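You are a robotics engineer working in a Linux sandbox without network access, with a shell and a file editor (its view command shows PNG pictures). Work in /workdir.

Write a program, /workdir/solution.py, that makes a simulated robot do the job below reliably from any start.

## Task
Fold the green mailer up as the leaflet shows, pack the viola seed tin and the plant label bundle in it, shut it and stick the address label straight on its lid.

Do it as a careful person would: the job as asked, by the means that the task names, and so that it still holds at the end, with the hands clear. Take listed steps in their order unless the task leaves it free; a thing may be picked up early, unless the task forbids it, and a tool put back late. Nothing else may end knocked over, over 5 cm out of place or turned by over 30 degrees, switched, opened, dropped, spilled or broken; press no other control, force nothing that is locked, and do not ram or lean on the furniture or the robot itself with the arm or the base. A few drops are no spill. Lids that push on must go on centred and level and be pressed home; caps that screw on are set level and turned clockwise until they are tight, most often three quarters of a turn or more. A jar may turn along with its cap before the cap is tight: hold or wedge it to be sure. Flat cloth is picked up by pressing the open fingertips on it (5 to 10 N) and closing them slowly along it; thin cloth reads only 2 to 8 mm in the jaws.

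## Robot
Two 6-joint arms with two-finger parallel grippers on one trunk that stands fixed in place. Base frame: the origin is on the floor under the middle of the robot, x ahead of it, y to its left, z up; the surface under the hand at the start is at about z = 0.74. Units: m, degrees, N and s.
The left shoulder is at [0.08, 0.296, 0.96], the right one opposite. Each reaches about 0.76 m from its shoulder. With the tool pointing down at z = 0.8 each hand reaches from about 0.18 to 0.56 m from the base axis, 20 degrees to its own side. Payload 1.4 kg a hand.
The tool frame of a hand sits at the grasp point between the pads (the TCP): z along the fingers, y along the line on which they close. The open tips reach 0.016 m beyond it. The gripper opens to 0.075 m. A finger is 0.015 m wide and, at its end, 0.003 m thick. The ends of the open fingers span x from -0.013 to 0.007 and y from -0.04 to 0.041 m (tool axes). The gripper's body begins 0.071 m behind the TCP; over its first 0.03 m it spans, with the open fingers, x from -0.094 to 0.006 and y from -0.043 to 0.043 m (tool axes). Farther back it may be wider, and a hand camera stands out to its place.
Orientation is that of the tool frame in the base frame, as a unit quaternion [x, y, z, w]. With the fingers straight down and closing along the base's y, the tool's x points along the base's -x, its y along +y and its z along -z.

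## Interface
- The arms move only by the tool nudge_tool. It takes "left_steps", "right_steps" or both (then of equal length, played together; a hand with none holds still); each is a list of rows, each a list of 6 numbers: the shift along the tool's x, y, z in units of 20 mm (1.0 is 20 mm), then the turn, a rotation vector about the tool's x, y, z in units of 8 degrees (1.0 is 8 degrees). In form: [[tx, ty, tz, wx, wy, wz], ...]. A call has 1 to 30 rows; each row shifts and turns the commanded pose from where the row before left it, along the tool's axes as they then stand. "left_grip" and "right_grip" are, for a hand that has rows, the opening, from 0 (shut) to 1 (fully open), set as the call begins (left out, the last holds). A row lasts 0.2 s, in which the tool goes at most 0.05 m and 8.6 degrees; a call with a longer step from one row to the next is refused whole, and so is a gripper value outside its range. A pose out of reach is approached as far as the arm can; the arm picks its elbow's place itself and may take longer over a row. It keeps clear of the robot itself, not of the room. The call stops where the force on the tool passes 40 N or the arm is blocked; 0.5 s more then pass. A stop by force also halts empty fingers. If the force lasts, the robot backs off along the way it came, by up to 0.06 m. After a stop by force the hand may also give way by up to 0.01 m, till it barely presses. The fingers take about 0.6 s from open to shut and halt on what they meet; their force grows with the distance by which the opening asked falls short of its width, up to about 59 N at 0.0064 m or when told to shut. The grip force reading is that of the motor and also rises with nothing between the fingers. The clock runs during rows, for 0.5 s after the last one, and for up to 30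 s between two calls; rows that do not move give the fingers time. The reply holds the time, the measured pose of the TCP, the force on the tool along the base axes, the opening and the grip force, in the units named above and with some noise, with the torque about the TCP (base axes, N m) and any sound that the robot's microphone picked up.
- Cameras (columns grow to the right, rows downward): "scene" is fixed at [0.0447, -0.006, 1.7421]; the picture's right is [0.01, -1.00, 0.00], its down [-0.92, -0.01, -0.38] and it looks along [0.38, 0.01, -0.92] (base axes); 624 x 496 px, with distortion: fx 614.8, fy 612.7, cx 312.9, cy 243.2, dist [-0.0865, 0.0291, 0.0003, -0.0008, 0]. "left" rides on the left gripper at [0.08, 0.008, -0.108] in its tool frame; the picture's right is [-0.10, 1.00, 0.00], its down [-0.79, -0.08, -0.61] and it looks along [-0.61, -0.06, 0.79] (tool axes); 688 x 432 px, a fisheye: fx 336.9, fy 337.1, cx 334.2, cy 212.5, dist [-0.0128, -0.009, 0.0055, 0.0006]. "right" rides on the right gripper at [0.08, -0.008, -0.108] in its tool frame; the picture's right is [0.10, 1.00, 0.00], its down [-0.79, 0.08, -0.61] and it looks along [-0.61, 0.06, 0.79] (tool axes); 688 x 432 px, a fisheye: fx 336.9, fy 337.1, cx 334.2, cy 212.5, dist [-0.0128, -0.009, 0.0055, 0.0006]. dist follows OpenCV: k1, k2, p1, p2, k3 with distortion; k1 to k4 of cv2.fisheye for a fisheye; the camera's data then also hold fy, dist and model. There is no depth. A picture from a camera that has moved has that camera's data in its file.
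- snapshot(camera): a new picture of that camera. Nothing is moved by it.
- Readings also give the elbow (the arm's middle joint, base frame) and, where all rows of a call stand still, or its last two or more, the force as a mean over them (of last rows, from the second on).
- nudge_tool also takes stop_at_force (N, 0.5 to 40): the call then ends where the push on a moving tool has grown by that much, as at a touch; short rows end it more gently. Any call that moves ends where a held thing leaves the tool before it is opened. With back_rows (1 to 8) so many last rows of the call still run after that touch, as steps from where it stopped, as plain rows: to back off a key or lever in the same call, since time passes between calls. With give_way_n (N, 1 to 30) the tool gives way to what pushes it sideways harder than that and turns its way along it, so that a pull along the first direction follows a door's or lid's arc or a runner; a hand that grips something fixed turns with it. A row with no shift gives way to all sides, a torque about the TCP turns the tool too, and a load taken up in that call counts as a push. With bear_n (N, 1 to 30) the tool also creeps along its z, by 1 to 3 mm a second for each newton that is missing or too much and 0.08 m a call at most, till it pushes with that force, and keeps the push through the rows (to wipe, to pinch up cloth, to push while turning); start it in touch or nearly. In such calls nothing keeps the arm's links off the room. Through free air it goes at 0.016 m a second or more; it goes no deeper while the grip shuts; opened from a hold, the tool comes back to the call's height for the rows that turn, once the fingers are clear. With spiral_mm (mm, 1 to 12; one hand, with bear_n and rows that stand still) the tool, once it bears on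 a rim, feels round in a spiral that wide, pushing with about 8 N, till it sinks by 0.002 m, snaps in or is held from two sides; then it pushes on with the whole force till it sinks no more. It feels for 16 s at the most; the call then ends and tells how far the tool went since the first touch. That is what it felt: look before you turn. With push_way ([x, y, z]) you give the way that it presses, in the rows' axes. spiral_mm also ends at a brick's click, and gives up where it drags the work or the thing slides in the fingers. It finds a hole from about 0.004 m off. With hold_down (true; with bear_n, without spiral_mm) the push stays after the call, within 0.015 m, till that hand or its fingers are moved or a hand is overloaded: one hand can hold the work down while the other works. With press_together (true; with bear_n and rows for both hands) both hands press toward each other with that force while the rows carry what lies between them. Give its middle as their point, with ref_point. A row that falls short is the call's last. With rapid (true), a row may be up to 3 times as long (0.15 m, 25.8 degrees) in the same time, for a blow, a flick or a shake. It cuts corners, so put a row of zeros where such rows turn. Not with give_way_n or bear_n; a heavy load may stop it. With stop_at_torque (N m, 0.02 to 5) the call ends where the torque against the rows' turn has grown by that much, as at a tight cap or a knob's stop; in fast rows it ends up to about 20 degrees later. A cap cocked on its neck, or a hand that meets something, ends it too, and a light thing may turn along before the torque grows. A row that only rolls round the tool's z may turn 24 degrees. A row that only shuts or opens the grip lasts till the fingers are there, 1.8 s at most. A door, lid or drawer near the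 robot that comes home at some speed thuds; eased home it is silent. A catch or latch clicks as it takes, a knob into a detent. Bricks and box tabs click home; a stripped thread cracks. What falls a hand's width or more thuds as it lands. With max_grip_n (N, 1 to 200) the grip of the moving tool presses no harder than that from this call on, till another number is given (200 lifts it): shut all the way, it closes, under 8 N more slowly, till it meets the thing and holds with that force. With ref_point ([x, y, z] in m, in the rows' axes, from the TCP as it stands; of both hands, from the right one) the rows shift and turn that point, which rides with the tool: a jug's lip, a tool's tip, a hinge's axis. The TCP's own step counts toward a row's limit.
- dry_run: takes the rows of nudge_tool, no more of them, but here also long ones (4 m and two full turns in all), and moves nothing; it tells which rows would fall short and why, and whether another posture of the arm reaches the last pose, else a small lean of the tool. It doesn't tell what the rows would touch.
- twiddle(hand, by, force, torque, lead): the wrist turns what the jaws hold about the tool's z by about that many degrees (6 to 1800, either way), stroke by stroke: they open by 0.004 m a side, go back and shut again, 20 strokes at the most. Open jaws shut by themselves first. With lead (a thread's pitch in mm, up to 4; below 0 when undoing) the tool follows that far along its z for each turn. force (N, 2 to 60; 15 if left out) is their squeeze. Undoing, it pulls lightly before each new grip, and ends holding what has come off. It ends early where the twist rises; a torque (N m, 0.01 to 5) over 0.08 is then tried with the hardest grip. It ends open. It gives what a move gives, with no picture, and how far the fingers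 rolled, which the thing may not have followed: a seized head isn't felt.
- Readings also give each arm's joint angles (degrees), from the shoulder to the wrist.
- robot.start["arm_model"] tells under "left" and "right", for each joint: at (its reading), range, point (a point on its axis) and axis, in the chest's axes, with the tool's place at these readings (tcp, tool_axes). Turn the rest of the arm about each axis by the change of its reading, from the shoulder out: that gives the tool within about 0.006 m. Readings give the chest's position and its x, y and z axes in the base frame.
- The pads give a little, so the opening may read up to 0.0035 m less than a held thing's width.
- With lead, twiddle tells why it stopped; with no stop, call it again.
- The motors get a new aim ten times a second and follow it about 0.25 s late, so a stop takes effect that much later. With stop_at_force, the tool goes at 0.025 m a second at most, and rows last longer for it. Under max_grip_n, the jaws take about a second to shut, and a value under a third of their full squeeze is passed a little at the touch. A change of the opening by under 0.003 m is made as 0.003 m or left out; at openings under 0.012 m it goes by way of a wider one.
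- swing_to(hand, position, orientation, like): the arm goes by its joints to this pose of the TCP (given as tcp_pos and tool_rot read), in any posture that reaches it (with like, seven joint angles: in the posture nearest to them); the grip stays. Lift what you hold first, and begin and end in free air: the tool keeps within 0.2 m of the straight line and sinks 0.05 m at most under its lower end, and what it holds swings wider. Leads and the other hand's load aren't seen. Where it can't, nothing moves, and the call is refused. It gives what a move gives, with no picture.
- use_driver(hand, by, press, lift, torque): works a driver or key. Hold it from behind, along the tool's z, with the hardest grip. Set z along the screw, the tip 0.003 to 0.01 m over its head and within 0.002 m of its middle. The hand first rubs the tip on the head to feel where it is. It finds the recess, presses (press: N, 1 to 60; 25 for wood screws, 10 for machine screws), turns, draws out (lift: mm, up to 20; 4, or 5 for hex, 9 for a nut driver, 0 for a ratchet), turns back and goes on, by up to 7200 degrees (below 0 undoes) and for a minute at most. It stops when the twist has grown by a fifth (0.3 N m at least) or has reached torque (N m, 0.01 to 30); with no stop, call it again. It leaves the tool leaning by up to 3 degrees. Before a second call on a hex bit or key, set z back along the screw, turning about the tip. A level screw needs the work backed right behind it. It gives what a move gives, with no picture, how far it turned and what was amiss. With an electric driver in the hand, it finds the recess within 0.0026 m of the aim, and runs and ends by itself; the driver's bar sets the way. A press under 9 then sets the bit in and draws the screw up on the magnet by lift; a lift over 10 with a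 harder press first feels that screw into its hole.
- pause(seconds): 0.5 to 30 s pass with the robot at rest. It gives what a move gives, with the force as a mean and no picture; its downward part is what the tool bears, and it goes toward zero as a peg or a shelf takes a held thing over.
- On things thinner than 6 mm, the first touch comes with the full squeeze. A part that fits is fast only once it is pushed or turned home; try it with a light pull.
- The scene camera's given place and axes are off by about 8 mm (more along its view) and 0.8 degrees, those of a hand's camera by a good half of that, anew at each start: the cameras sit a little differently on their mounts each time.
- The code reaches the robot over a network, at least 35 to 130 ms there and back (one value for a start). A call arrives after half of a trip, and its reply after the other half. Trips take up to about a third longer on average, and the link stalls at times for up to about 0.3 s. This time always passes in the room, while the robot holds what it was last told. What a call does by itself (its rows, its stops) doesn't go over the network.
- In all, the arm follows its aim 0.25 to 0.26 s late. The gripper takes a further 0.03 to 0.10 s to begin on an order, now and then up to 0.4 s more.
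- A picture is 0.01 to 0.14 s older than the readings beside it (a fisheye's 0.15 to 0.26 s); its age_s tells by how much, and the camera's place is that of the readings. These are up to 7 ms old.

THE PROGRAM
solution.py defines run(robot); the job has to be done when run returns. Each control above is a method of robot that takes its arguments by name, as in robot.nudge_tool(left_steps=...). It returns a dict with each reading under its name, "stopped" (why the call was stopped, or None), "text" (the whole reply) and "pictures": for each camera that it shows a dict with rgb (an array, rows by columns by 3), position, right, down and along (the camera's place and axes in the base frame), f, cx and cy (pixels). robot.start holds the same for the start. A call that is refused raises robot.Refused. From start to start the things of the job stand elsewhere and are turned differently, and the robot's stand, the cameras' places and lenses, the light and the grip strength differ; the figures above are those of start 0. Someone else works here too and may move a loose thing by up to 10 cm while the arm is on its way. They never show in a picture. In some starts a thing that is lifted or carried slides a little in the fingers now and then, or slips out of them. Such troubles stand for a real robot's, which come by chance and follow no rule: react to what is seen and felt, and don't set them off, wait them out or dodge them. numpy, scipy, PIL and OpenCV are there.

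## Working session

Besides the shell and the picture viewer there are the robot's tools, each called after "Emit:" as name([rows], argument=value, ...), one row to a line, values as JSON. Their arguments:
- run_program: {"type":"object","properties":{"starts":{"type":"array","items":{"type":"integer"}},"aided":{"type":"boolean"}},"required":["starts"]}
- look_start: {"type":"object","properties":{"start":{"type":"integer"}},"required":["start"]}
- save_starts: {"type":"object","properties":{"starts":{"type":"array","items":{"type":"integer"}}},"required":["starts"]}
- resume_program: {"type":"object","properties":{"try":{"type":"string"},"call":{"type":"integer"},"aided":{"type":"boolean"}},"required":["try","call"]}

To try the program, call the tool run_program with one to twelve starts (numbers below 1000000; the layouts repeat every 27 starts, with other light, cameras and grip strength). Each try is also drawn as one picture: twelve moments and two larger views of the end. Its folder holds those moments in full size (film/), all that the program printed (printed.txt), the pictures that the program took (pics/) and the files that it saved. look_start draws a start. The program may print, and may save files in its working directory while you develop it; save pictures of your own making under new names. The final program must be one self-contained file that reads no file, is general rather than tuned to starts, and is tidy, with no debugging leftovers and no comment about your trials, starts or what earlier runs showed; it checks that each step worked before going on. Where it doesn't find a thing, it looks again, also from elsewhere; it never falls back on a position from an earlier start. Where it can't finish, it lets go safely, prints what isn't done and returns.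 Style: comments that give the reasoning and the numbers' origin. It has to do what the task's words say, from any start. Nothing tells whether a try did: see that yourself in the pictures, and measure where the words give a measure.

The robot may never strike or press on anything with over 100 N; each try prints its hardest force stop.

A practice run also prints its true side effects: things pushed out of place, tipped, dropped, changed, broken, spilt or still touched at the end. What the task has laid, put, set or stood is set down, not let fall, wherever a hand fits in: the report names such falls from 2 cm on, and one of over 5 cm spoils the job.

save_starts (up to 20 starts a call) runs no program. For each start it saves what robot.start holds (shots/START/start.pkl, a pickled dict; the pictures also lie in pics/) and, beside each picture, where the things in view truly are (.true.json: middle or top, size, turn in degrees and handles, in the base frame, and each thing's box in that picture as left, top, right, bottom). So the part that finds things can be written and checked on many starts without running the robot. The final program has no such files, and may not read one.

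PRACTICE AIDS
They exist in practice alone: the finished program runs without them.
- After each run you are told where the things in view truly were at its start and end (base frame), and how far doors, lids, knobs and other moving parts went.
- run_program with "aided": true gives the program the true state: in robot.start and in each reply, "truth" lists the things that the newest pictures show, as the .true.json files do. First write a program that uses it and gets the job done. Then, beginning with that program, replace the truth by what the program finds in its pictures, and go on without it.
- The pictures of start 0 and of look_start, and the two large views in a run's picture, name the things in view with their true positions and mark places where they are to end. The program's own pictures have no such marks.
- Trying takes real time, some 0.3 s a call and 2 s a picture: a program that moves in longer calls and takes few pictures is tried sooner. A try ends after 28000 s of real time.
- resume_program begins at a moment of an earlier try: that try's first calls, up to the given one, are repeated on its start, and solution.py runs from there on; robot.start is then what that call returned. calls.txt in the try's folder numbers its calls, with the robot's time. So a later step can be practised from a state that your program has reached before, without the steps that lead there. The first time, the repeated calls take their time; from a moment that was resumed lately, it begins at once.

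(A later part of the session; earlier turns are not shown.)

```bash
cd /workdir && cat src/7_fold.py
```

```text
# ---------------------------------------------------------------------------- folding

PAD = vec(5, OPEN / 2, 16)  # the front corner of the outer finger's pad, with the jaws open
READY = To(vec(-20, 195, 120), leaning(10, -25))  # beside the mailer, with all of it in view
OVERLOOK = To(vec(-15, 180, 190), leaning(0, -25, -90))  # from there the front wall is not seen edge-on
SIDE_HOLD = To(vec(-15, 89.5, 30), leaning(40, 0))  # leaning well clear of the upright lid


def finger(offset):
    """The end of the finger that stands this far out along the closing line."""
    return vec(-3, offset, 16)


def jaws_on(panel, u, v, approach, flip=1, **angles):
    """Jaws on a panel's point, coming from a given direction."""
    return spot(panel, u, v, **angles), pointing(-unit(approach), -flip * facing(panel, **angles))


def flap_in_line(parent, approach, **angles):
    """The angle at which a side flap of that panel points along the approach."""
    return np.degrees(np.arctan2(approach @ facing(parent, **angles), approach[1]))


class Holder(Surveyor):
    """Holding the mailer still, and shifting it."""

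    def stand_by(self, arms, place):
        """Near the chest, or when much turned, the mailer's own frame would be a poor guide."""
        x, y, yaw = self.mailer.pose
        frame = flat_frame(max(x, 350), y, np.clip(yaw, -15, 15))
        self.move({arm: [place._replace(push=0)] for arm in arms}, frame=frame, stride=35)
        for arm in arms:
            if norm(self.at(arm, frame=frame) - place.point) > 6:  # the count of the command has gone astray
                self.settle(arm)
                self.go(arm, place, frame=frame)

    def ready(self, *arms):
        self.stand_by(arms, READY)

    def side_views(self, *arms):
        """Pictures from above the side walls; the hands end ready."""
        self.ready(*arms)
        self.stand_by(arms, OVERLOOK)
        pictures = [self.picture(arm.name) for arm in arms]
        self.ready(*arms)
        return pictures

    def pin(self, arm, u, v, turn, force, gap=41, via=()):
        """Press the card on the table with both fingertips; one alone would let it swivel."""
        if arm.push.any():
            self.unpin(arm)
        self.go(arm, *via, To(vec(u, v, 28), turn), gap=gap, stride=30)
        self.go(arm, To(vec(u, v, 11)), To(vec(u, v, 3), rows=3), To(push=-force * Z, rows=5))
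        self.look()
        self.check(norm(self.at(arm)[:2] - (u, v)) < 20, 'the mailer was not under the hand')

    def unpin(self, arm, *then):
        self.go(arm, To(push=0), To(self.aimed_at(arm) + 24 * Z), *then)

    def hold_floor(self, arm, u=8, v=33, turn=leaning(34, -6), gap=41):
        """In over the side, between the ears, leaning away from the upright lid."""
        self.pin(arm, u, v, turn, 13, gap, via=[To(vec(-30, 150, 100), turn), To(vec(u - 28, v, 90))])

    def leave_floor(self, arm):
        self.unpin(arm, To(vec(-20, 45, 90)), To(vec(-25, 150, 105)))
        self.ready(arm)

    def grip_side(self, arm):
        """Pinch a finished side wall, which is 9 mm thick."""
        self.go(arm, To(SIDE_HOLD.point + vec(-40, 0, 70), SIDE_HOLD.turn), gap=36, stride=30)
        self.go(arm, To(SIDE_HOLD.point + vec(-10, 0, 30)), SIDE_HOLD, stride=12, still=1)
        self.pinch(arm, 40, between=(6, 13))

    def hold_side(self, arm):
        self.grip_side(arm)
        self.go(arm, To(push=-14 * Z))
        self.look()

    def leave_side(self, arm):
        point = self.at(arm)
        self.go(arm, To(point + 3 * Z, push=0, rows=3))
        self.go(arm, To(rows=2), To(vec(point[0] - 30, point[1], 95)), gap=30)
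        self.ready(arm)

    def slide(self, arm, pose):
        """Move the tray by a side wall."""
        self.grip_side(arm)
        point, turn = arm.local(arm.true_pose(arm.q), self.mailer.frame, TIP)
        self.mailer = Mailer(pose, self.mailer.angles)
        self.go(arm, To(point + 2 * Z, turn), stride=15, still=1)
        self.leave_side(arm)
        self.look()

    def drag(self, grip, lean, pose):
        """Slide the blank under a fingertip on each side. It trails, so the hands go a little farther."""
        (origin, axes), goal = self.mailer.frame, flat_frame(*pose)
        ends = {arm: arm.mirror @ axes.T @ (goal[0] + goal[1] @ arm.mirror @ grip - origin) for arm in self.arms}
        rows = 4 + int(max(norm(end - grip) for end in ends.values()) / 12)
        turn = leaning(lean, -20, -80)
        self.move({arm: [To(grip + vec(0, 30, 80), turn), To(grip + 30 * Z)] for arm in ends}, gap=0, stride=35)
        self.move({arm: [To(grip + 11 * Z), To(grip + 3 * Z, rows=2), To(push=-6 * Z)] for arm in ends})
        self.move({arm: [To(push=3.5 * unit(end - grip) - 6 * Z),
                         To(end + 7 * unit(end - grip) + 3 * Z, arm.mirror @ axes.T @ goal[1] @ arm.mirror @ turn, rows=rows),
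                         To(rows=2), To(end + 3 * Z, push=-4 * Z), To(push=0), To(end + 40 * Z)] for arm, end in ends.items()})
        self.mailer = Mailer(pose, self.mailer.angles)
        self.ready(*self.arms)
        self.look()

    def ways_to_shift(self):
        """Each is a method and its arguments, to which the new pose is to be added."""
        finished = [(Holder.slide, arm) for arm in self.arms if arm.own('outer') in self.locked]
        back = self.mailer.angles['back']
        grips = [(vec(0, 135, 0), lean) for lean in (0, 18) if lean or back < 60]
        grips += [(vec(82, 112, 0), lean) for lean in (0, 18) if back < 8]
        return finished or [(Holder.drag, *grip) for grip in grips]


class Folder(Holder):
    """The folds. Card springs back to about 0.6 of the farthest it was held for 15 s, so each
    crease is taken far past its place and held there."""

    def prise(self, arm, panel, u, edge, lean, shares, farthest, thrust, lift):
        """Card that lies flat cannot be pinched. Pushed against its cut edge, a pad has friction
        enough to lift it and set a first fold. shares say how the creases split that fold."""
        helper = self.other(arm)
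        bearing = helper.push[2] * Z
        self.go(arm, To(vec(u, edge + 30, 90)), To(vec(u, edge + 10, 30), leaning(lean, -14, 15)), tip=PAD, gap=OPEN, stride=30)
        self.go(arm, To(vec(u, edge + 4, 7)), To(vec(u, edge + 4, -1), push=-2 * Z, rows=3), tip=PAD, still=1)
        self.expect(arm, **{name: 0.45 * share * farthest for name, share in shares.items()})
        # The fingertip may stick on the table short of the edge; too hard a push makes it jump over.
        for force in (3, 5, 7, 9):
            self.move({arm: [To(vec(u, edge - 3, -1), push=vec(0, -force, -2.5), rows=3)],
                       helper: [To(push=bearing - force / 3 * Y, rows=3)]}, tip=PAD, still=1)
            if self.at(arm, PAD)[1] < edge - 1 - 0.45 * force:  # the arm bends 0.45 mm a newton unread
                break
        self.mark(f'edge{force}')
        self.move({arm: [To(push=vec(0, -thrust, -2), rows=3)], helper: [To(push=bearing - thrust / 2 * Y, rows=3)]}, tip=PAD)
        # From 30 degrees on friction matters less and less, and the thrust fades.
        slopes = np.arange(0, farthest + 1, 7)
        thrusts = thrust * np.interp(slopes, (35, 80), (1, 0.3))
        self.move({arm: [To(spot(panel, u, edge, 0, **{name: share * a for name, share in shares.items()}) - 3 * Z,
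                            push=about(X, a) @ vec(0, -t, lift), rows=1) for a, t in zip(slopes, thrusts)],
                   helper: [To(push=bearing - t * np.cos(np.radians(a)) / 2 * Y, rows=1) for a, t in zip(slopes, thrusts)]},
                  tip=PAD)
        self.mark('prised')
        self.move({arm: [To(self.at(arm, PAD) + vec(0, 20, 12), push=0), To(vec(u, edge + 25, 85))],
                   helper: [To(push=bearing, rows=2)]}, tip=PAD)
        self.look()

    def edge_height(self, arm, panel, u, edge):
        return spot(panel, u, edge, 0, **self.angles(arm))[2]

    def prise_up(self, arm, panel, u, edge, *how):
        """Until a finger fits under the edge."""
        for shift in (0, -6, 6, 0):
            if self.edge_height(arm, panel, u, edge) < 14:
                self.prise(arm, panel, u + shift, edge, *how)
        self.check(self.edge_height(arm, panel, u, edge) >= 14, f'the {arm.own(panel)} flap would not lift')

    def grip_flap(self, arm, grip, edge, squeeze, gap=24):
        """Bring the lower finger in under the edge of a prised flap, then pinch it."""
        lower = TIP - gap / 2 * np.sign(grip.turn[2, 1]) * Y
        under = vec(edge[0], edge[1] + 3, max(edge[2] - 12, 7))
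        end = grip.point + grip.turn @ (lower - TIP)
        self.go(arm, To(under + vec(0, 22, 45), grip.turn), To(under + vec(0, 10, 5)), tip=lower, gap=gap)
        self.go(arm, To(under), To(np.r_[end[:2], max(end[2], 6)]), tip=lower, stride=8, still=1)
        self.pinch(arm, squeeze, grip._replace(rows=3))

    def grip_raised(self, arm, grip, squeeze, gap, away):
        """Along the fingers onto a flap that stands clear of the table."""
        self.go(arm, grip._replace(point=grip.point - away * grip.turn[:, 2]), gap=gap)
        self.go(arm, grip, stride=11, still=1)
        self.pinch(arm, squeeze)

    def let_go(self, arm, gap, away):
        point, turn = arm.local(arm.aim, self.mailer.frame, TIP)
        self.go(arm, To(rows=2), To(point - away * turn[:, 2]), gap=gap)

    # ------------------------------------------------------------------------ back and front walls

    @staticmethod
    def on_wing(wall, push=None, slant=-0.1, lid=-3):
        """Jaws on the lid's wing, whose crease turns as the wall rises so that the wrist need not."""
        angles, approach = dict(back=wall, lid=lid), unit(vec(slant, 0.8, 0.6))
        return To(*jaws_on('wing', 170, 102, approach, wing=flap_in_line('lid', approach, **angles), **angles), push)

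    def grip_wing(self, arm):
        now = self.angles(arm)
        self.grip_raised(arm, self.on_wing(now['back'], slant=0, lid=now['lid']), 22, 41, 75)
        return now['back']

    def lift_back_wall(self, arm):
        """By the lid's wing, which is a long lever: 3.3 N there yields the wall's crease."""
        helper, wall = self.other(arm), self.angles(arm)['back']
        if wall > 35:
            return
        if wall < 8 and self.edge_height(arm, 'wing', 178, 133.7) < 14:
            self.pin(helper, 150, 40, leaning(15, -25, -90), 18, gap=30, via=[To(vec(60, 100, 90))])
            self.prise_up(arm, 'wing', 178, 133.7, 15, dict(wing=1), 77, 13, 4)
        self.pin(helper, 5, 45, leaning(22, -8, -90), 17, gap=0)
        if wall < 8:
            self.grip_flap(arm, self.on_wing(0, lid=0), spot('wing', 175, 133.7, 0, **self.angles(arm)), 22)
        else:
            self.grip_wing(arm)
        self.expect(arm, back=48, wing=12)
        self.go(arm, *[self.on_wing(a, min(3.3, a / 4) * facing('back', back=a)) for a in np.linspace(wall, 98, 14)[1:]],
                stride=10)
        self.hold_still(arm, 8)
        self.go(arm, *[self.on_wing(a, (a - 56) / 13 * facing('back', back=a)) for a in np.linspace(98, 56, 6)])
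        self.let_go(arm, 45, 60)
        self.unpin(helper, To(vec(-10, 120, 80)))
        self.ready(*self.arms)
        self.confirm(arm, back=30)

    def overfold_back_wall(self, arm):
        """The lid comes down over the floor, so the helper holds its own side flap. The push goes
        downward as soon as it can, which keeps the blank from turning."""
        def pressing(wall, share=1.0):
            across = 3.3 * facing('back', back=wall)
            down = -3.5 / max(0.58, abs(np.cos(np.radians(wall)))) * Z
            return self.on_wing(wall, share * (across + np.clip((wall - 95) / 25, 0, 1) * (down - across)), slant=0)

        helper = self.other(arm)
        self.pin(helper, 10, 140, leaning(12, -30), 17, gap=0)
        wall = self.grip_wing(arm)
        self.expect(arm, back=88, lid=4, wing=-4, back_ear=-15, back_ear_r=-15)
        self.go(arm, *[pressing(a, min(1, (a - wall) / 40)) for a in np.linspace(wall, 166, 17)[1:]], stride=10, still=1)
        self.hold_still(arm, 20)
        self.go(arm, *[pressing(a, (a - 98) / 68) for a in np.linspace(166, 98, 10)])
        self.let_go(arm, 45, 60)
        self.unpin(helper)
        self.ready(*self.arms)
        self.confirm(arm, back=78)

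    @staticmethod
    def on_ear(wall, flip=1, slant=0.0):
        approach = unit(vec(slant, 0.8, 0.6))
        return To(*jaws_on('front_ear', -88, 108, approach, flip, front=wall,
                           front_ear=flap_in_line('front', approach, front=wall)))

    def lift_front_wall(self, arm):
        """By its ear. The wrist's roll ends at 104 degrees."""
        wall = self.angles(arm)['front']
        if wall < 15:
            self.prise_up(arm, 'front_ear', -78, 138, 10, dict(front_ear=1), 77, 10, 2.5)
            self.grip_flap(arm, self.on_ear(0), spot('front_ear', -85, 138, 0, **self.angles(arm)), 50)
        else:
            self.grip_raised(arm, self.on_ear(wall), 50, 34, 55)
        self.expect(arm, front=50, front_ear=25)
        self.go(arm, *[self.on_ear(a, slant=max(0, a - 80) / 200) for a in np.linspace(wall, 104, 14)[1:]], stride=10, still=1)
        self.hold_still(arm, 0.5)
        self.go(arm, *[self.on_ear(a) for a in np.linspace(90, 56, 5)])
        self.let_go(arm, 34, 55)
        self.confirm(arm, front=35)

    def fold_front_wall(self, arm):
        """Once it is lifted, the same hold with the hand half a turn back takes the wall as far as it goes."""
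        helper = self.other(arm)
        self.hold_floor(helper, 18, 40, leaning(27, 0), OPEN)
        if self.angles(arm)['front'] < 35:
            self.lift_front_wall(arm)
        wall = self.angles(arm)['front']
        self.grip_raised(arm, self.on_ear(wall, -1, -0.15), 50, 34, 55)
        self.expect(arm, front=85, front_ear=0)
        self.go(arm, *[self.on_ear(a, -1, -0.15) for a in np.linspace(wall, 160, 14)[1:]], stride=10, still=1)
        self.hold_still(arm, 20)
        self.go(arm, *[self.on_ear(a, -1, -0.15) for a in np.linspace(160, 97, 8)[1:]])
        self.let_go(arm, 45, 60)
        self.ready(arm)
        self.leave_floor(helper)
        self.confirm(arm, *self.side_views(*self.arms), front=72)

    # ------------------------------------------------------------------------ ears

    def fold_ear(self, arm, wall):
        """Sweep the ear round with the shut fingertips until it nearly lies on its wall."""
        ear, lean = wall + '_ear', min(self.angles(arm)[wall], 82)  # the first touch pushes the wall out
        u, turn, farthest, force = (78.5, leaning(38, -25), 168, 2.5) if wall == 'back' else (-78.5, leaning(0, -22), 152, 2)

        def behind(angle, share=0.0, radius=34, off=5):
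            angles = {wall: lean, ear: angle}
            return To(spot(ear, u, EAR_V + radius, -off, **angles), turn, share * force * facing(ear, **angles))

        first = min(-15, self.angles(arm)[ear])  # the wall's overfold has bent it back
        outside = behind(first, 0, 75, 12)
        self.go(arm, To(outside.point + 50 * Z, turn), outside, behind(first, 0, 34, 12), gap=0)
        self.expect(arm, **{wall: 72, ear: 95})
        self.go(arm, *[behind(a, 1) for a in np.linspace(10, farthest, 15)], still=1)
        self.mark(ear)
        self.wait(15)
        clear = behind(80, 0, 34, 25)
        self.go(arm, *[behind(a, (a - 90) / 75) for a in np.linspace(farthest, 90, 5)], clear,
                To(clear.point + vec(-20 * (u > 0), 30, 50)))
        self.confirm(arm, *self.side_views(arm), **{ear: 78})

    def fold_ears(self, arm):
        self.hold_floor(self.other(arm))
        for wall in ('front', 'back'):
            if self.angles(arm)[wall + '_ear'] < 78:
                self.fold_ear(arm, wall)
        self.leave_floor(self.other(arm))

    # ------------------------------------------------------------------------ side walls

    def seat_walls(self, arm):
        """A folded crease stays anywhere within some 20 degrees, and the ears' sweep pushed both out."""
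        def outside(wall, force=0):
            return To(spot('front', -98.5, 62, -5, front=wall), leaning(15, -20), force * X)

        start = outside(min(75, self.angles(arm)['front']) - 25)
        self.expect(arm, front=86)
        self.go(arm, To(start.point + vec(0, 30, 60), start.turn), start, outside(80, 1), outside(95, 2), gap=0, still=1)
        self.mark('seat')
        self.go(arm, To(start.point + 10 * X, push=0), To(start.point + vec(0, 40, 60)), READY)
        self.grip_wing(arm)
        self.expect(arm, back=86, wing=-4)
        self.go(arm, self.on_wing(99, 1.5 * facing('back', back=99), 0, 4), stride=6, still=2)
        self.mark('seat')
        self.go(arm, self.on_wing(90, 0, 0, 4), stride=6)
        self.let_go(arm, 30, 70)
        self.ready(arm)
        self.look()

    def raise_side(self, arm):
        """Curl the rim up, pinch it and stand the whole flap up, which folds the outer wall's foot."""
        def on_rim(outer, curl, force=0):
            angles = dict(outer=outer, top=curl / 2, inner=curl / 2)
            point, turn = jaws_on('inner', 0, 200, folded('inner', angles)[1][:, 1], **angles)
            return To(point, turn @ about(Y, -22), force * facing('outer', **angles))

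        # The two creases at the wall's top are half as stiff as its foot's, so they take most of it.
        self.prise_up(arm, 'inner', -6, RIM_V, 22, dict(outer=0.16, top=0.42, inner=0.42), 84, 8, 2.2)
        start = on_rim(0, 36)
        lower = TIP - 19 * np.sign(start.turn[2, 1]) * Y
        self.go(arm, To(vec(-8, 245, 70), start.turn), To(vec(-8, 245, 30)), To(vec(-8, 235, 9)), To(vec(0, 203, 9), rows=3),
                tip=lower, gap=38)
        self.go(arm, start._replace(rows=3), still=1)
        self.pinch(arm, 30)
        self.expect(arm, outer=38, top=10, inner=8)
        self.go(arm, *[on_rim(a, np.interp(a, [0, 50, 88], [36, 15, 6]), 2) for a in np.linspace(0, 88, 12)[1:]], still=1)
        self.hold_still(arm, 0.5)
        self.go(arm, *[on_rim(a, 12) for a in (75, 62, 52)])
        self.let_go(arm, 50, 50)
        self.confirm(arm, outer=22)

    def roll_side(self, arm):
        """The inner finger pushes the flap upright and bends it over; then the jaws straddle the wall,
        slide down it and squeeze it double, and a push down clicks the tabs into the floor."""
        def behind(outer, curl, force=3):
            angles = dict(outer=outer, top=curl - 15, inner=15)
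            return To(spot('inner', 0, INNER_V + 18, -3, **angles), leaning(31, -28), force * facing('inner', **angles))

        now = self.angles(arm)
        curl = np.clip(now['top'] + now['inner'] - 10, 17, 90)
        start = behind(min(50, now['outer'] + 4), curl)
        self.go(arm, To(start.point + vec(0, 45, 50), start.turn), To(start.point + vec(0, 30, -5)),
                To(start.point + vec(0, 5, -3)), tip=finger(-26.5), gap=49.5)
        self.expect(arm, outer=90, top=82, inner=98)
        self.go(arm, *[behind(a, curl + 3) for a in (55, 70, 85, 92)], *[behind(92, a, 5.5) for a in np.linspace(curl, 105, 6)[1:]],
                tip=finger(-26.5), still=1)
        self.mark('arc')
        self.go(arm, To(vec(0, 94, 48), leaning(31, -20), vec(0, -1, -3), 3), tip=finger(18), gap=36, still=1)
        self.go(arm, To(vec(0, 95, 24), leaning(31, -6), vec(0, -1, -2), 4), To(vec(0, 95, 17), leaning(31, 0), 0, 2),
                tip=finger(18), still=1)
        self.mark('down')
        self.go(arm, To(vec(0, 90, 15), rows=3), gap=0, still=5)
        self.mark('squeezed')
        self.go(arm, gap=0, squeeze=12, still=2)  # a hard squeeze locks the layers by friction
        for force in (10, 16, 22):
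            self.go(arm, To(vec(0, 90, 14), push=-force * Z, rows=2), still=1)
            self.mark(force)
            if self.sounds.count('click') >= 2:
                break
        self.leave_side(arm)

    def press_side(self, arm):
        """Tabs that have caught but not clicked go home under a push on the wall's inner top edge."""
        top = vec(-8, 87.5, 63)
        self.go(arm, To(top + vec(-15, 30, 50), leaning(20, -5, -90)), To(top + 12 * Z), gap=0)
        self.go(arm, To(top, rows=3))
        for force in (12, 20):
            self.go(arm, To(push=-force * Z, rows=4), still=1)
            self.mark(f'press{force}')
        self.unpin(arm, To(top + vec(-20, 60, 50)))
        self.ready(arm)

    def lock_side(self, arm):
        def standing():
            now = self.angles(arm)
            return now['outer'] > 80 and now['top'] + now['inner'] > 160

        self.sounds = ''
        if not standing():
            self.roll_side(arm)
        if self.sounds.count('click') < 2:
            self.confirm(arm, *self.side_views(arm))
            self.check(standing(), f'the {arm.name} wall sprang open again')
            self.press_side(arm)
            self.check('click' in self.sounds, f'the tabs of the {arm.name} wall did not click')
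        self.lock(arm, outer=90, top=82, inner=98, front_ear=90, back_ear=90)

    def fold_side(self, arm):
        helper = self.other(arm)
        if self.angles(arm)['outer'] < 22 and min(self.angles(arm)[ear] for ear in ('front_ear', 'back_ear')) < 65:
            self.fold_ears(arm)
        if helper.own('outer') in self.locked:
            self.hold_side(helper)
        elif self.angles(arm)['outer'] < 22:
            self.hold_floor(helper)
            if self.angles(arm)['outer'] < 10:
                self.seat_walls(arm)
        if self.angles(arm)['outer'] < 22:
            self.raise_side(arm)
        if helper.own('outer') not in self.locked:  # on the floor it would be in the way
            via = [To(vec(-25, 40, 90))] * int(helper.push.any()) + [To(vec(-25, 130, 90))]
            self.pin(helper, 0, 130, leaning(32, -12), 12, via=via)
        self.lock_side(arm)
        if helper.own('outer') in self.locked:
            self.leave_side(helper)
        else:
            self.unpin(helper)
            self.ready(helper)
        self.look()
```

```bash
cd /workdir && cat src/A_job.py src/9_label.py
```

```text
# ---------------------------------------------------------------------------- the whole job

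NOMINAL = (400, 0, 0)
POSE_TICKS = np.arange(260, 471, 10), np.arange(-195, 196, 15), np.arange(-36, 37, 4)
POSES, POSE_SHAPE = grid(*POSE_TICKS), tuple(map(len, POSE_TICKS))
# The room wanted at each joint's ends, and how much a degree less counts. A straight elbow has no
# reach left for a push; a wrist at its end merely holds the hand a little askew.
EASY_LOW, EASY_HIGH = JOINT_LOW + np.radians([5, 5, 25, 5, 5, 0]), JOINT_HIGH - np.radians([5, 5, 3, 5, 5, 0])
JOINT_WEIGHT = vec(1, 1, 0.35, 0.5, 0.5, 0.15)


def placed(points, poses):
    """Points of the mailer at its nominal pose, with the mailer at each of these poses."""
    axes = Rotation.from_euler('z', poses[:, 2:], degrees=True).as_matrix()
    return (points - flat_frame(*NOMINAL)[0]) @ axes.transpose(0, 2, 1) + (poses * [1, 1, 0] + TABLE_Z * Z)[:, None]


def thinned(rows, step):
    """One row from each cell of that size."""
    return np.unique(np.rint(rows / step), axis=0, return_index=True)[1]


def cell_of(poses):
    cells = np.rint((poses - POSES[0]) / [ticks[1] - ticks[0] for ticks in POSE_TICKS]).astype(int)
    return np.ravel_multi_index(np.moveaxis(cells, -1, 0), POSE_SHAPE, mode='clip')


def steps_from(pose, free):
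    """How many cells away each pose is, going through free ones only."""
    steps = np.full(POSE_SHAPE, np.inf)
    steps.flat[cell_of(pose)] = 0
    for _ in range(60):
        steps = np.minimum(steps, np.where(free.reshape(POSE_SHAPE), ndimage.minimum_filter(steps, 3) + 1, np.inf))
    return steps.ravel()


class Rehearsal(Labeller):
    """Goes through a step without the robot, to tell what it would be like with the mailer elsewhere."""

    def __init__(self, job, step, *arguments):
        self.__dict__.update(job.__dict__)
        self.left, self.right = self.arms = copy(job.left), copy(job.right)
        self.mailer, self.notes = Mailer(NOMINAL, job.mailer.angles), {arm: [] for arm in self.arms}
        self.card = [self.mailer.dots()]
        self.move({arm: [READY._replace(push=0)] for arm in self.arms}, gap=OPEN / 2)
        step(self, *[getattr(self, a.name) if isinstance(a, Arm) else a for a in arguments])

    def move(self, paths, frame=None, tip=TIP, gap=None, **_):
        for arm, steps in paths.items():
            arm.gap = arm.gap if gap is None else gap
            for step in steps:
                end, tool, arm.push = arm.goal(step, frame or self.mailer.frame, arm.mirror @ tip)
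                arm.aim = tcp, _ = end - tool @ arm.mirror @ tip, tool
                arm.q = arm.joints_for(tcp, tool)
                fingers = [[x, side * (arm.gap / 2 + y), z, r] for x, y, z, r in FINGER_BALLS for side in (-1, 1)]
                balls = np.vstack([fingers, HAND_BALLS])
                balls[:, :3] = tcp + balls[:, :3] @ tool.T
                self.notes[arm].append((tcp, tool, balls, chest_guards(*arm.command(arm.q, arm.push, arm.mirror @ tip))))

    def look(self, *_):
        self.mailer, self.expected = self.mailer.with_angles(**self.expected), {}
        self.card.append(self.mailer.dots())

    def picture(self, camera):
        pass

    def press_side(self, arm):
        pass

    def call(self, control, **arguments):
        pass

    def check(self, ok, complaint):
        pass

    def costs(self, poses, reaching_in=False):
        """For each pose, the sum of the squares of what is lacking in reach and in room."""
        card, elbow_room = np.vstack(self.card), 55 * reaching_in
        card = card[thinned(card, 22)]
        lacks = [0.5 * (22 + elbow_room - self.room.clearance(placed(card, poses), elbow_room).min(1)),
                 0.5 * (10 + self.room.lookup(self.room.outside, placed(self.mailer.edges[0, :4, 0], poses)).max(1))]
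        turns = Rotation.from_euler('z', poses[:, 2:], degrees=True).as_matrix()
        for arm, notes in self.notes.items():
            tcps, tools, balls, guards = map(np.array, zip(*notes))
            some = thinned(np.c_[tcps, 150 * tools.reshape(-1, 9)], 30)
            hand = placed(tcps[some], poses), turns[:, None] @ tools[some]
            q, motor = arm.joints_for(*hand), arm.motor(*hand)
            lacks += list((JOINT_WEIGHT * np.degrees(np.maximum(EASY_LOW - q, q - EASY_HIGH)).max(1)).T)
            lacks.append(0.5 * (14 - arm.chest_room(placed(guards[some].reshape(-1, 3), poses).reshape(len(poses), -1, 4, 3)).min(1)))
            balls = balls.reshape(-1, 4)
            balls = balls[thinned(balls, 16)]
            lacks.append(0.5 * (10 - (self.room.clearance(placed(balls[:, :3], poses)) - balls[:, 3]).min(1)))
            lacks.append(0.5 * (10 + MOTOR_RADIUS - self.room.clearance(motor).min(1)))
            if reaching_in:  # the motor is then at the height of the upright lid
                origin, axes = self.mailer.frame
                beside_lid = (motor - (poses * [1, 1, 0] + TABLE_Z * Z)[:, None]) @ turns @ axes.T + origin
                lacks.append(0.5 * (15 + MOTOR_RADIUS - KDTree(card).query(beside_lid)[0].min(1)))
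            pressing = balls[balls[:, 2] < TABLE_Z + 12, :3]
            lacks.append(0.5 * (15 + self.room.lookup(self.room.outside, placed(pressing, poses)).max(1, initial=-99)))
        self.lacks = np.maximum(lacks, 0)
        return (self.lacks ** 2).sum(0)


class Job(Labeller):

    def __init__(self, robot):
        super().__init__(robot)
        self.done = []

    def place_for(self, step, options, reaching_in=False):
        """Shift the mailer to where that step has reach and room enough, unless it has so here.
        options are the arguments that the step may be given; the best of them is returned."""
        for thing in self.loose:
            self.notice(thing, self.pictures, 130)
        self.room.update(self.pictures)
        needs, costs = [Rehearsal(self, step, *option) for option in options], None
        for patience in (9, 30, 80, np.inf):  # each further shift has to be worth more
            staying = [need.costs(self.mailer.pose[None], reaching_in)[0] for need in needs]
            self.planned(needs[np.argmin(staying)], self.mailer.pose, reaching_in)
            if min(staying) < patience:
                break
            if costs is None:  # a shift misses by about a cell, so the neighbours count too
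                costs = np.min([ndimage.uniform_filter(need.costs(POSES, reaching_in).reshape(POSE_SHAPE), 3)
                                for need in needs], 0).ravel()
            if not self.shift(costs, min(staying) - patience):
                break
        return options[np.argmin(staying)]

    def shift(self, costs, limit):
        """To the pose that costs least, round what is in the way; not if that costs over the limit."""
        ways = self.ways_to_shift()
        trials = [Rehearsal(self, *way, NOMINAL) for way in ways]
        at_end = np.array([trial.costs(POSES) for trial in trials])
        card = trials[0].card[0][thinned(trials[0].card[0], 22)]
        room = self.room.clearance(placed(card, POSES)).min(1)
        free = room >= min(18, room[cell_of(self.mailer.pose)])
        away = steps_from(self.mailer.pose, free)
        costs = costs + at_end.min(0) / 2 + (away / 9) ** 2 + norm((POSES - NOMINAL) / (40, 60, 16)) ** 2
        goal = POSES[costs.argmin()]
        if costs.min() > limit + 3:
            return False
        to_go = steps_from(goal, free) + norm((POSES - goal) / (100, 100, 30))
        for _ in range(3):
            here = self.mailer.pose
            straight = free[cell_of(here + np.linspace(0.15, 1, 12)[:, None, None] * (POSES - here))].all(0)
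            efforts = at_end + [trial.costs(here[None]) for trial in trials]
            best = np.where(straight, to_go + np.sqrt(at_end.min(0)) / 10, np.inf).argmin()
            self.planned(None, POSES[best], goal)
            way, *how = ways[efforts[:, best].argmin()]
            way(self, *how, POSES[best])
            if to_go[best] < 2:
                break
        return True

    def planned(self, *_):
        pass

    def report(self, text):
        print(text)

    def back_off(self):
        """Let go of the card, draw both hands back along their fingers and take a good look."""
        for arm in self.arms:
            arm.resync(arm.sent)
        self.move({arm: [To(rows=4)] for arm in self.arms})
        for arm in self.arms:
            point, turn = arm.local(arm.aim, self.mailer.frame, TIP)
            if arm is self.left and self.holding() or norm(point - READY.point) < 40:
                continue
            try:
                self.go(arm, To(rows=2), To(point - 70 * turn[:, 2] + 10 * Z), gap=min(OPEN, arm.gap + 14), stride=12)
                self.go(arm, To(vec(self.at(arm)[0], max(self.at(arm)[1], READY.point[1]), max(self.at(arm)[2], 100))))
            except Trouble as trouble:
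                self.report(f'While backing off: {trouble}.')
                arm.resync(arm.sent)
        free = [arm for arm in self.arms if not (arm is self.left and self.holding())]
        for arm in free:
            self.settle(arm)
        self.look(*self.side_views(*free), unsure=True)

    def attempt(self, title, step, options, tries=4):
        for left in reversed(range(tries)):
            try:
                if step in (Job.survey, Job.pack, Job.label):  # these see to the mailer's place themselves
                    step(self, *options[0])
                else:
                    step(self, *self.place_for(step, options))
                self.done.append(title)
                return
            except Trouble as trouble:
                self.report(f'While trying to {title}: {trouble}.')
                if not left:
                    raise
                self.back_off()

    def steps(self):
        """Each with the arguments that it may be given: where there is a choice, either hand."""
        left, right = [(self.left,)], [(self.right,)]
        open_sides = [(arm,) for arm in self.arms if arm.own('outer') not in self.locked]
        begun = [(arm,) for arm, in open_sides if self.mailer and self.angles(arm)['top'] + self.angles(arm)['inner'] > 12]
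        return [('find everything', Job.survey, [()]),
                ('lift the back wall', Job.lift_back_wall, left + right),
                ('fold the back wall', Job.overfold_back_wall, left + right),
                ('fold the front wall', Job.fold_front_wall, left + right),
                ('fold the right ears', Job.fold_ears, right),
                ('fold the left ears', Job.fold_ears, left),
                ('fold one side wall', Job.fold_side, begun or open_sides),
                ('fold the other side wall', Job.fold_side, open_sides),
                ('pack the seed tin', Job.pack, [(TIN,)]),
                ('pack the label bundle', Job.pack, [(BUNDLE,)]),
                ('fold the tuck flap', Job.fold_tuck, left + right),
                ('fold the left wing', Job.fold_wing, left),
                ('fold the right wing', Job.fold_wing, right),
                ('shut the lid', Job.shut, left + right),
                ('stick on the label', Job.label, [()])]

    def finish(self):
        try:
            while len(self.done) < len(self.steps()):
                self.attempt(*self.steps()[len(self.done)])
            print('The mailer is folded, packed, shut and labelled.')
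        except Trouble:
            print('Not done:', ', '.join(title for title, *_ in self.steps() if title not in self.done))


def run(robot):
    Job(robot).finish()
# ---------------------------------------------------------------------------- the label

LABEL_PLACE = vec(-1, 19, 61)  # on the shut lid as the leaflet shows it, in the right hand's mirrored frame


def on_label(lean):
    """The right hand's jaws, one above the other, for a label that lies along u."""
    return leaning(lean, 0, -90)


class Labeller(Packer):

    def peel(self):
        """Pinch the end that hangs over the feeder and lift the label off from that end."""
        arm, end = self.right, vec(-LABEL.length / 2, 0, LABEL.height)

        def approach(frame):
            self.go(arm, To(end + vec(-60, 0, 60), on_label(42)), frame=frame, gap=34, stride=35, still=1)

        frame = self.hover(LABEL, approach)
        self.go(arm, To(end + vec(-30, 0, 4), on_label(42)), To(end + vec(15, 0, 2)), frame=frame, stride=10, still=1)
        self.pinch(arm, 20, between=(-1, 2))
        self.go(arm, *[To(end + vec(u, 0, z)) for u, z in ((12, 15), (7, 40), (-8, 80), (-28, 100))], frame=frame, stride=10, still=1)

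    def lay(self, free=70):
        """The far end touches first; the rest is lowered about it, so that it cannot land askew."""
        arm = self.right

        def held(slope, lean, off=-1):
            reach = free * vec(np.cos(np.radians(slope)), 0, -np.sin(np.radians(slope)))
            return To(LABEL_PLACE + LABEL.length / 2 * X - reach + off * Z, on_label(lean))

        self.go(arm, To(vec(0, 150, 175), on_label(50)), held(37, 58, 45), held(37, 58, 12), stride=25, still=1)
        self.mark('over')
        self.go(arm, held(37, 58), stride=4, still=1)
        self.mark('touch')
        self.go(arm, held(28, 60), held(18, 62), held(10, 62), held(4, 62), stride=4, still=1)
        self.mark('down')

    def let_go_of_label(self):
        """The glue holds on to the lower finger, so the left hand pins the label meanwhile."""
        middle = MIRROR @ LABEL_PLACE + vec(12, 4, 0)
        self.go(self.left, To(vec(20, 120, 160), leaning(-5, -30, -90)), To(middle + 40 * Z), To(middle + 8 * Z), gap=0)
        self.go(self.left, To(middle, rows=3), To(push=-8 * Z, rows=3))
        self.mark('pinned')
        start = self.aimed_at(self.right) + 6 * on_label(62)[:, 1] * np.sign(on_label(62)[2, 1])
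        self.go(self.right, To(start, rows=2), gap=12, still=2)
        self.go(self.right, To(start - 35 * X), stride=4)
        self.mark('out')
        self.go(self.right, To(start + vec(-40, 20, 40)), READY)
        self.unpin(self.left, READY)

    def rub_label(self):
        arm = self.right
        for u, v in ((15, 18), (15, -18), (33, 0), (-10, 0), (-33, 0), (-33, -20), (-33, 20)):
            point = LABEL_PLACE + vec(u, v, 0)
            self.go(arm, To(point + 18 * Z, leaning(12, -10)), To(point, rows=4), To(push=-5 * Z, rows=2), To(rows=1),
                    To(point + 18 * Z, push=0, rows=2), gap=0)
        self.ready(arm)

    def stick(self):
        self.lay()
        self.let_go_of_label()
        self.rub_label()

    def label(self):
        self.place_for(Labeller.stick, [()])
        self.peel()
        self.stick()
        self.look()
```

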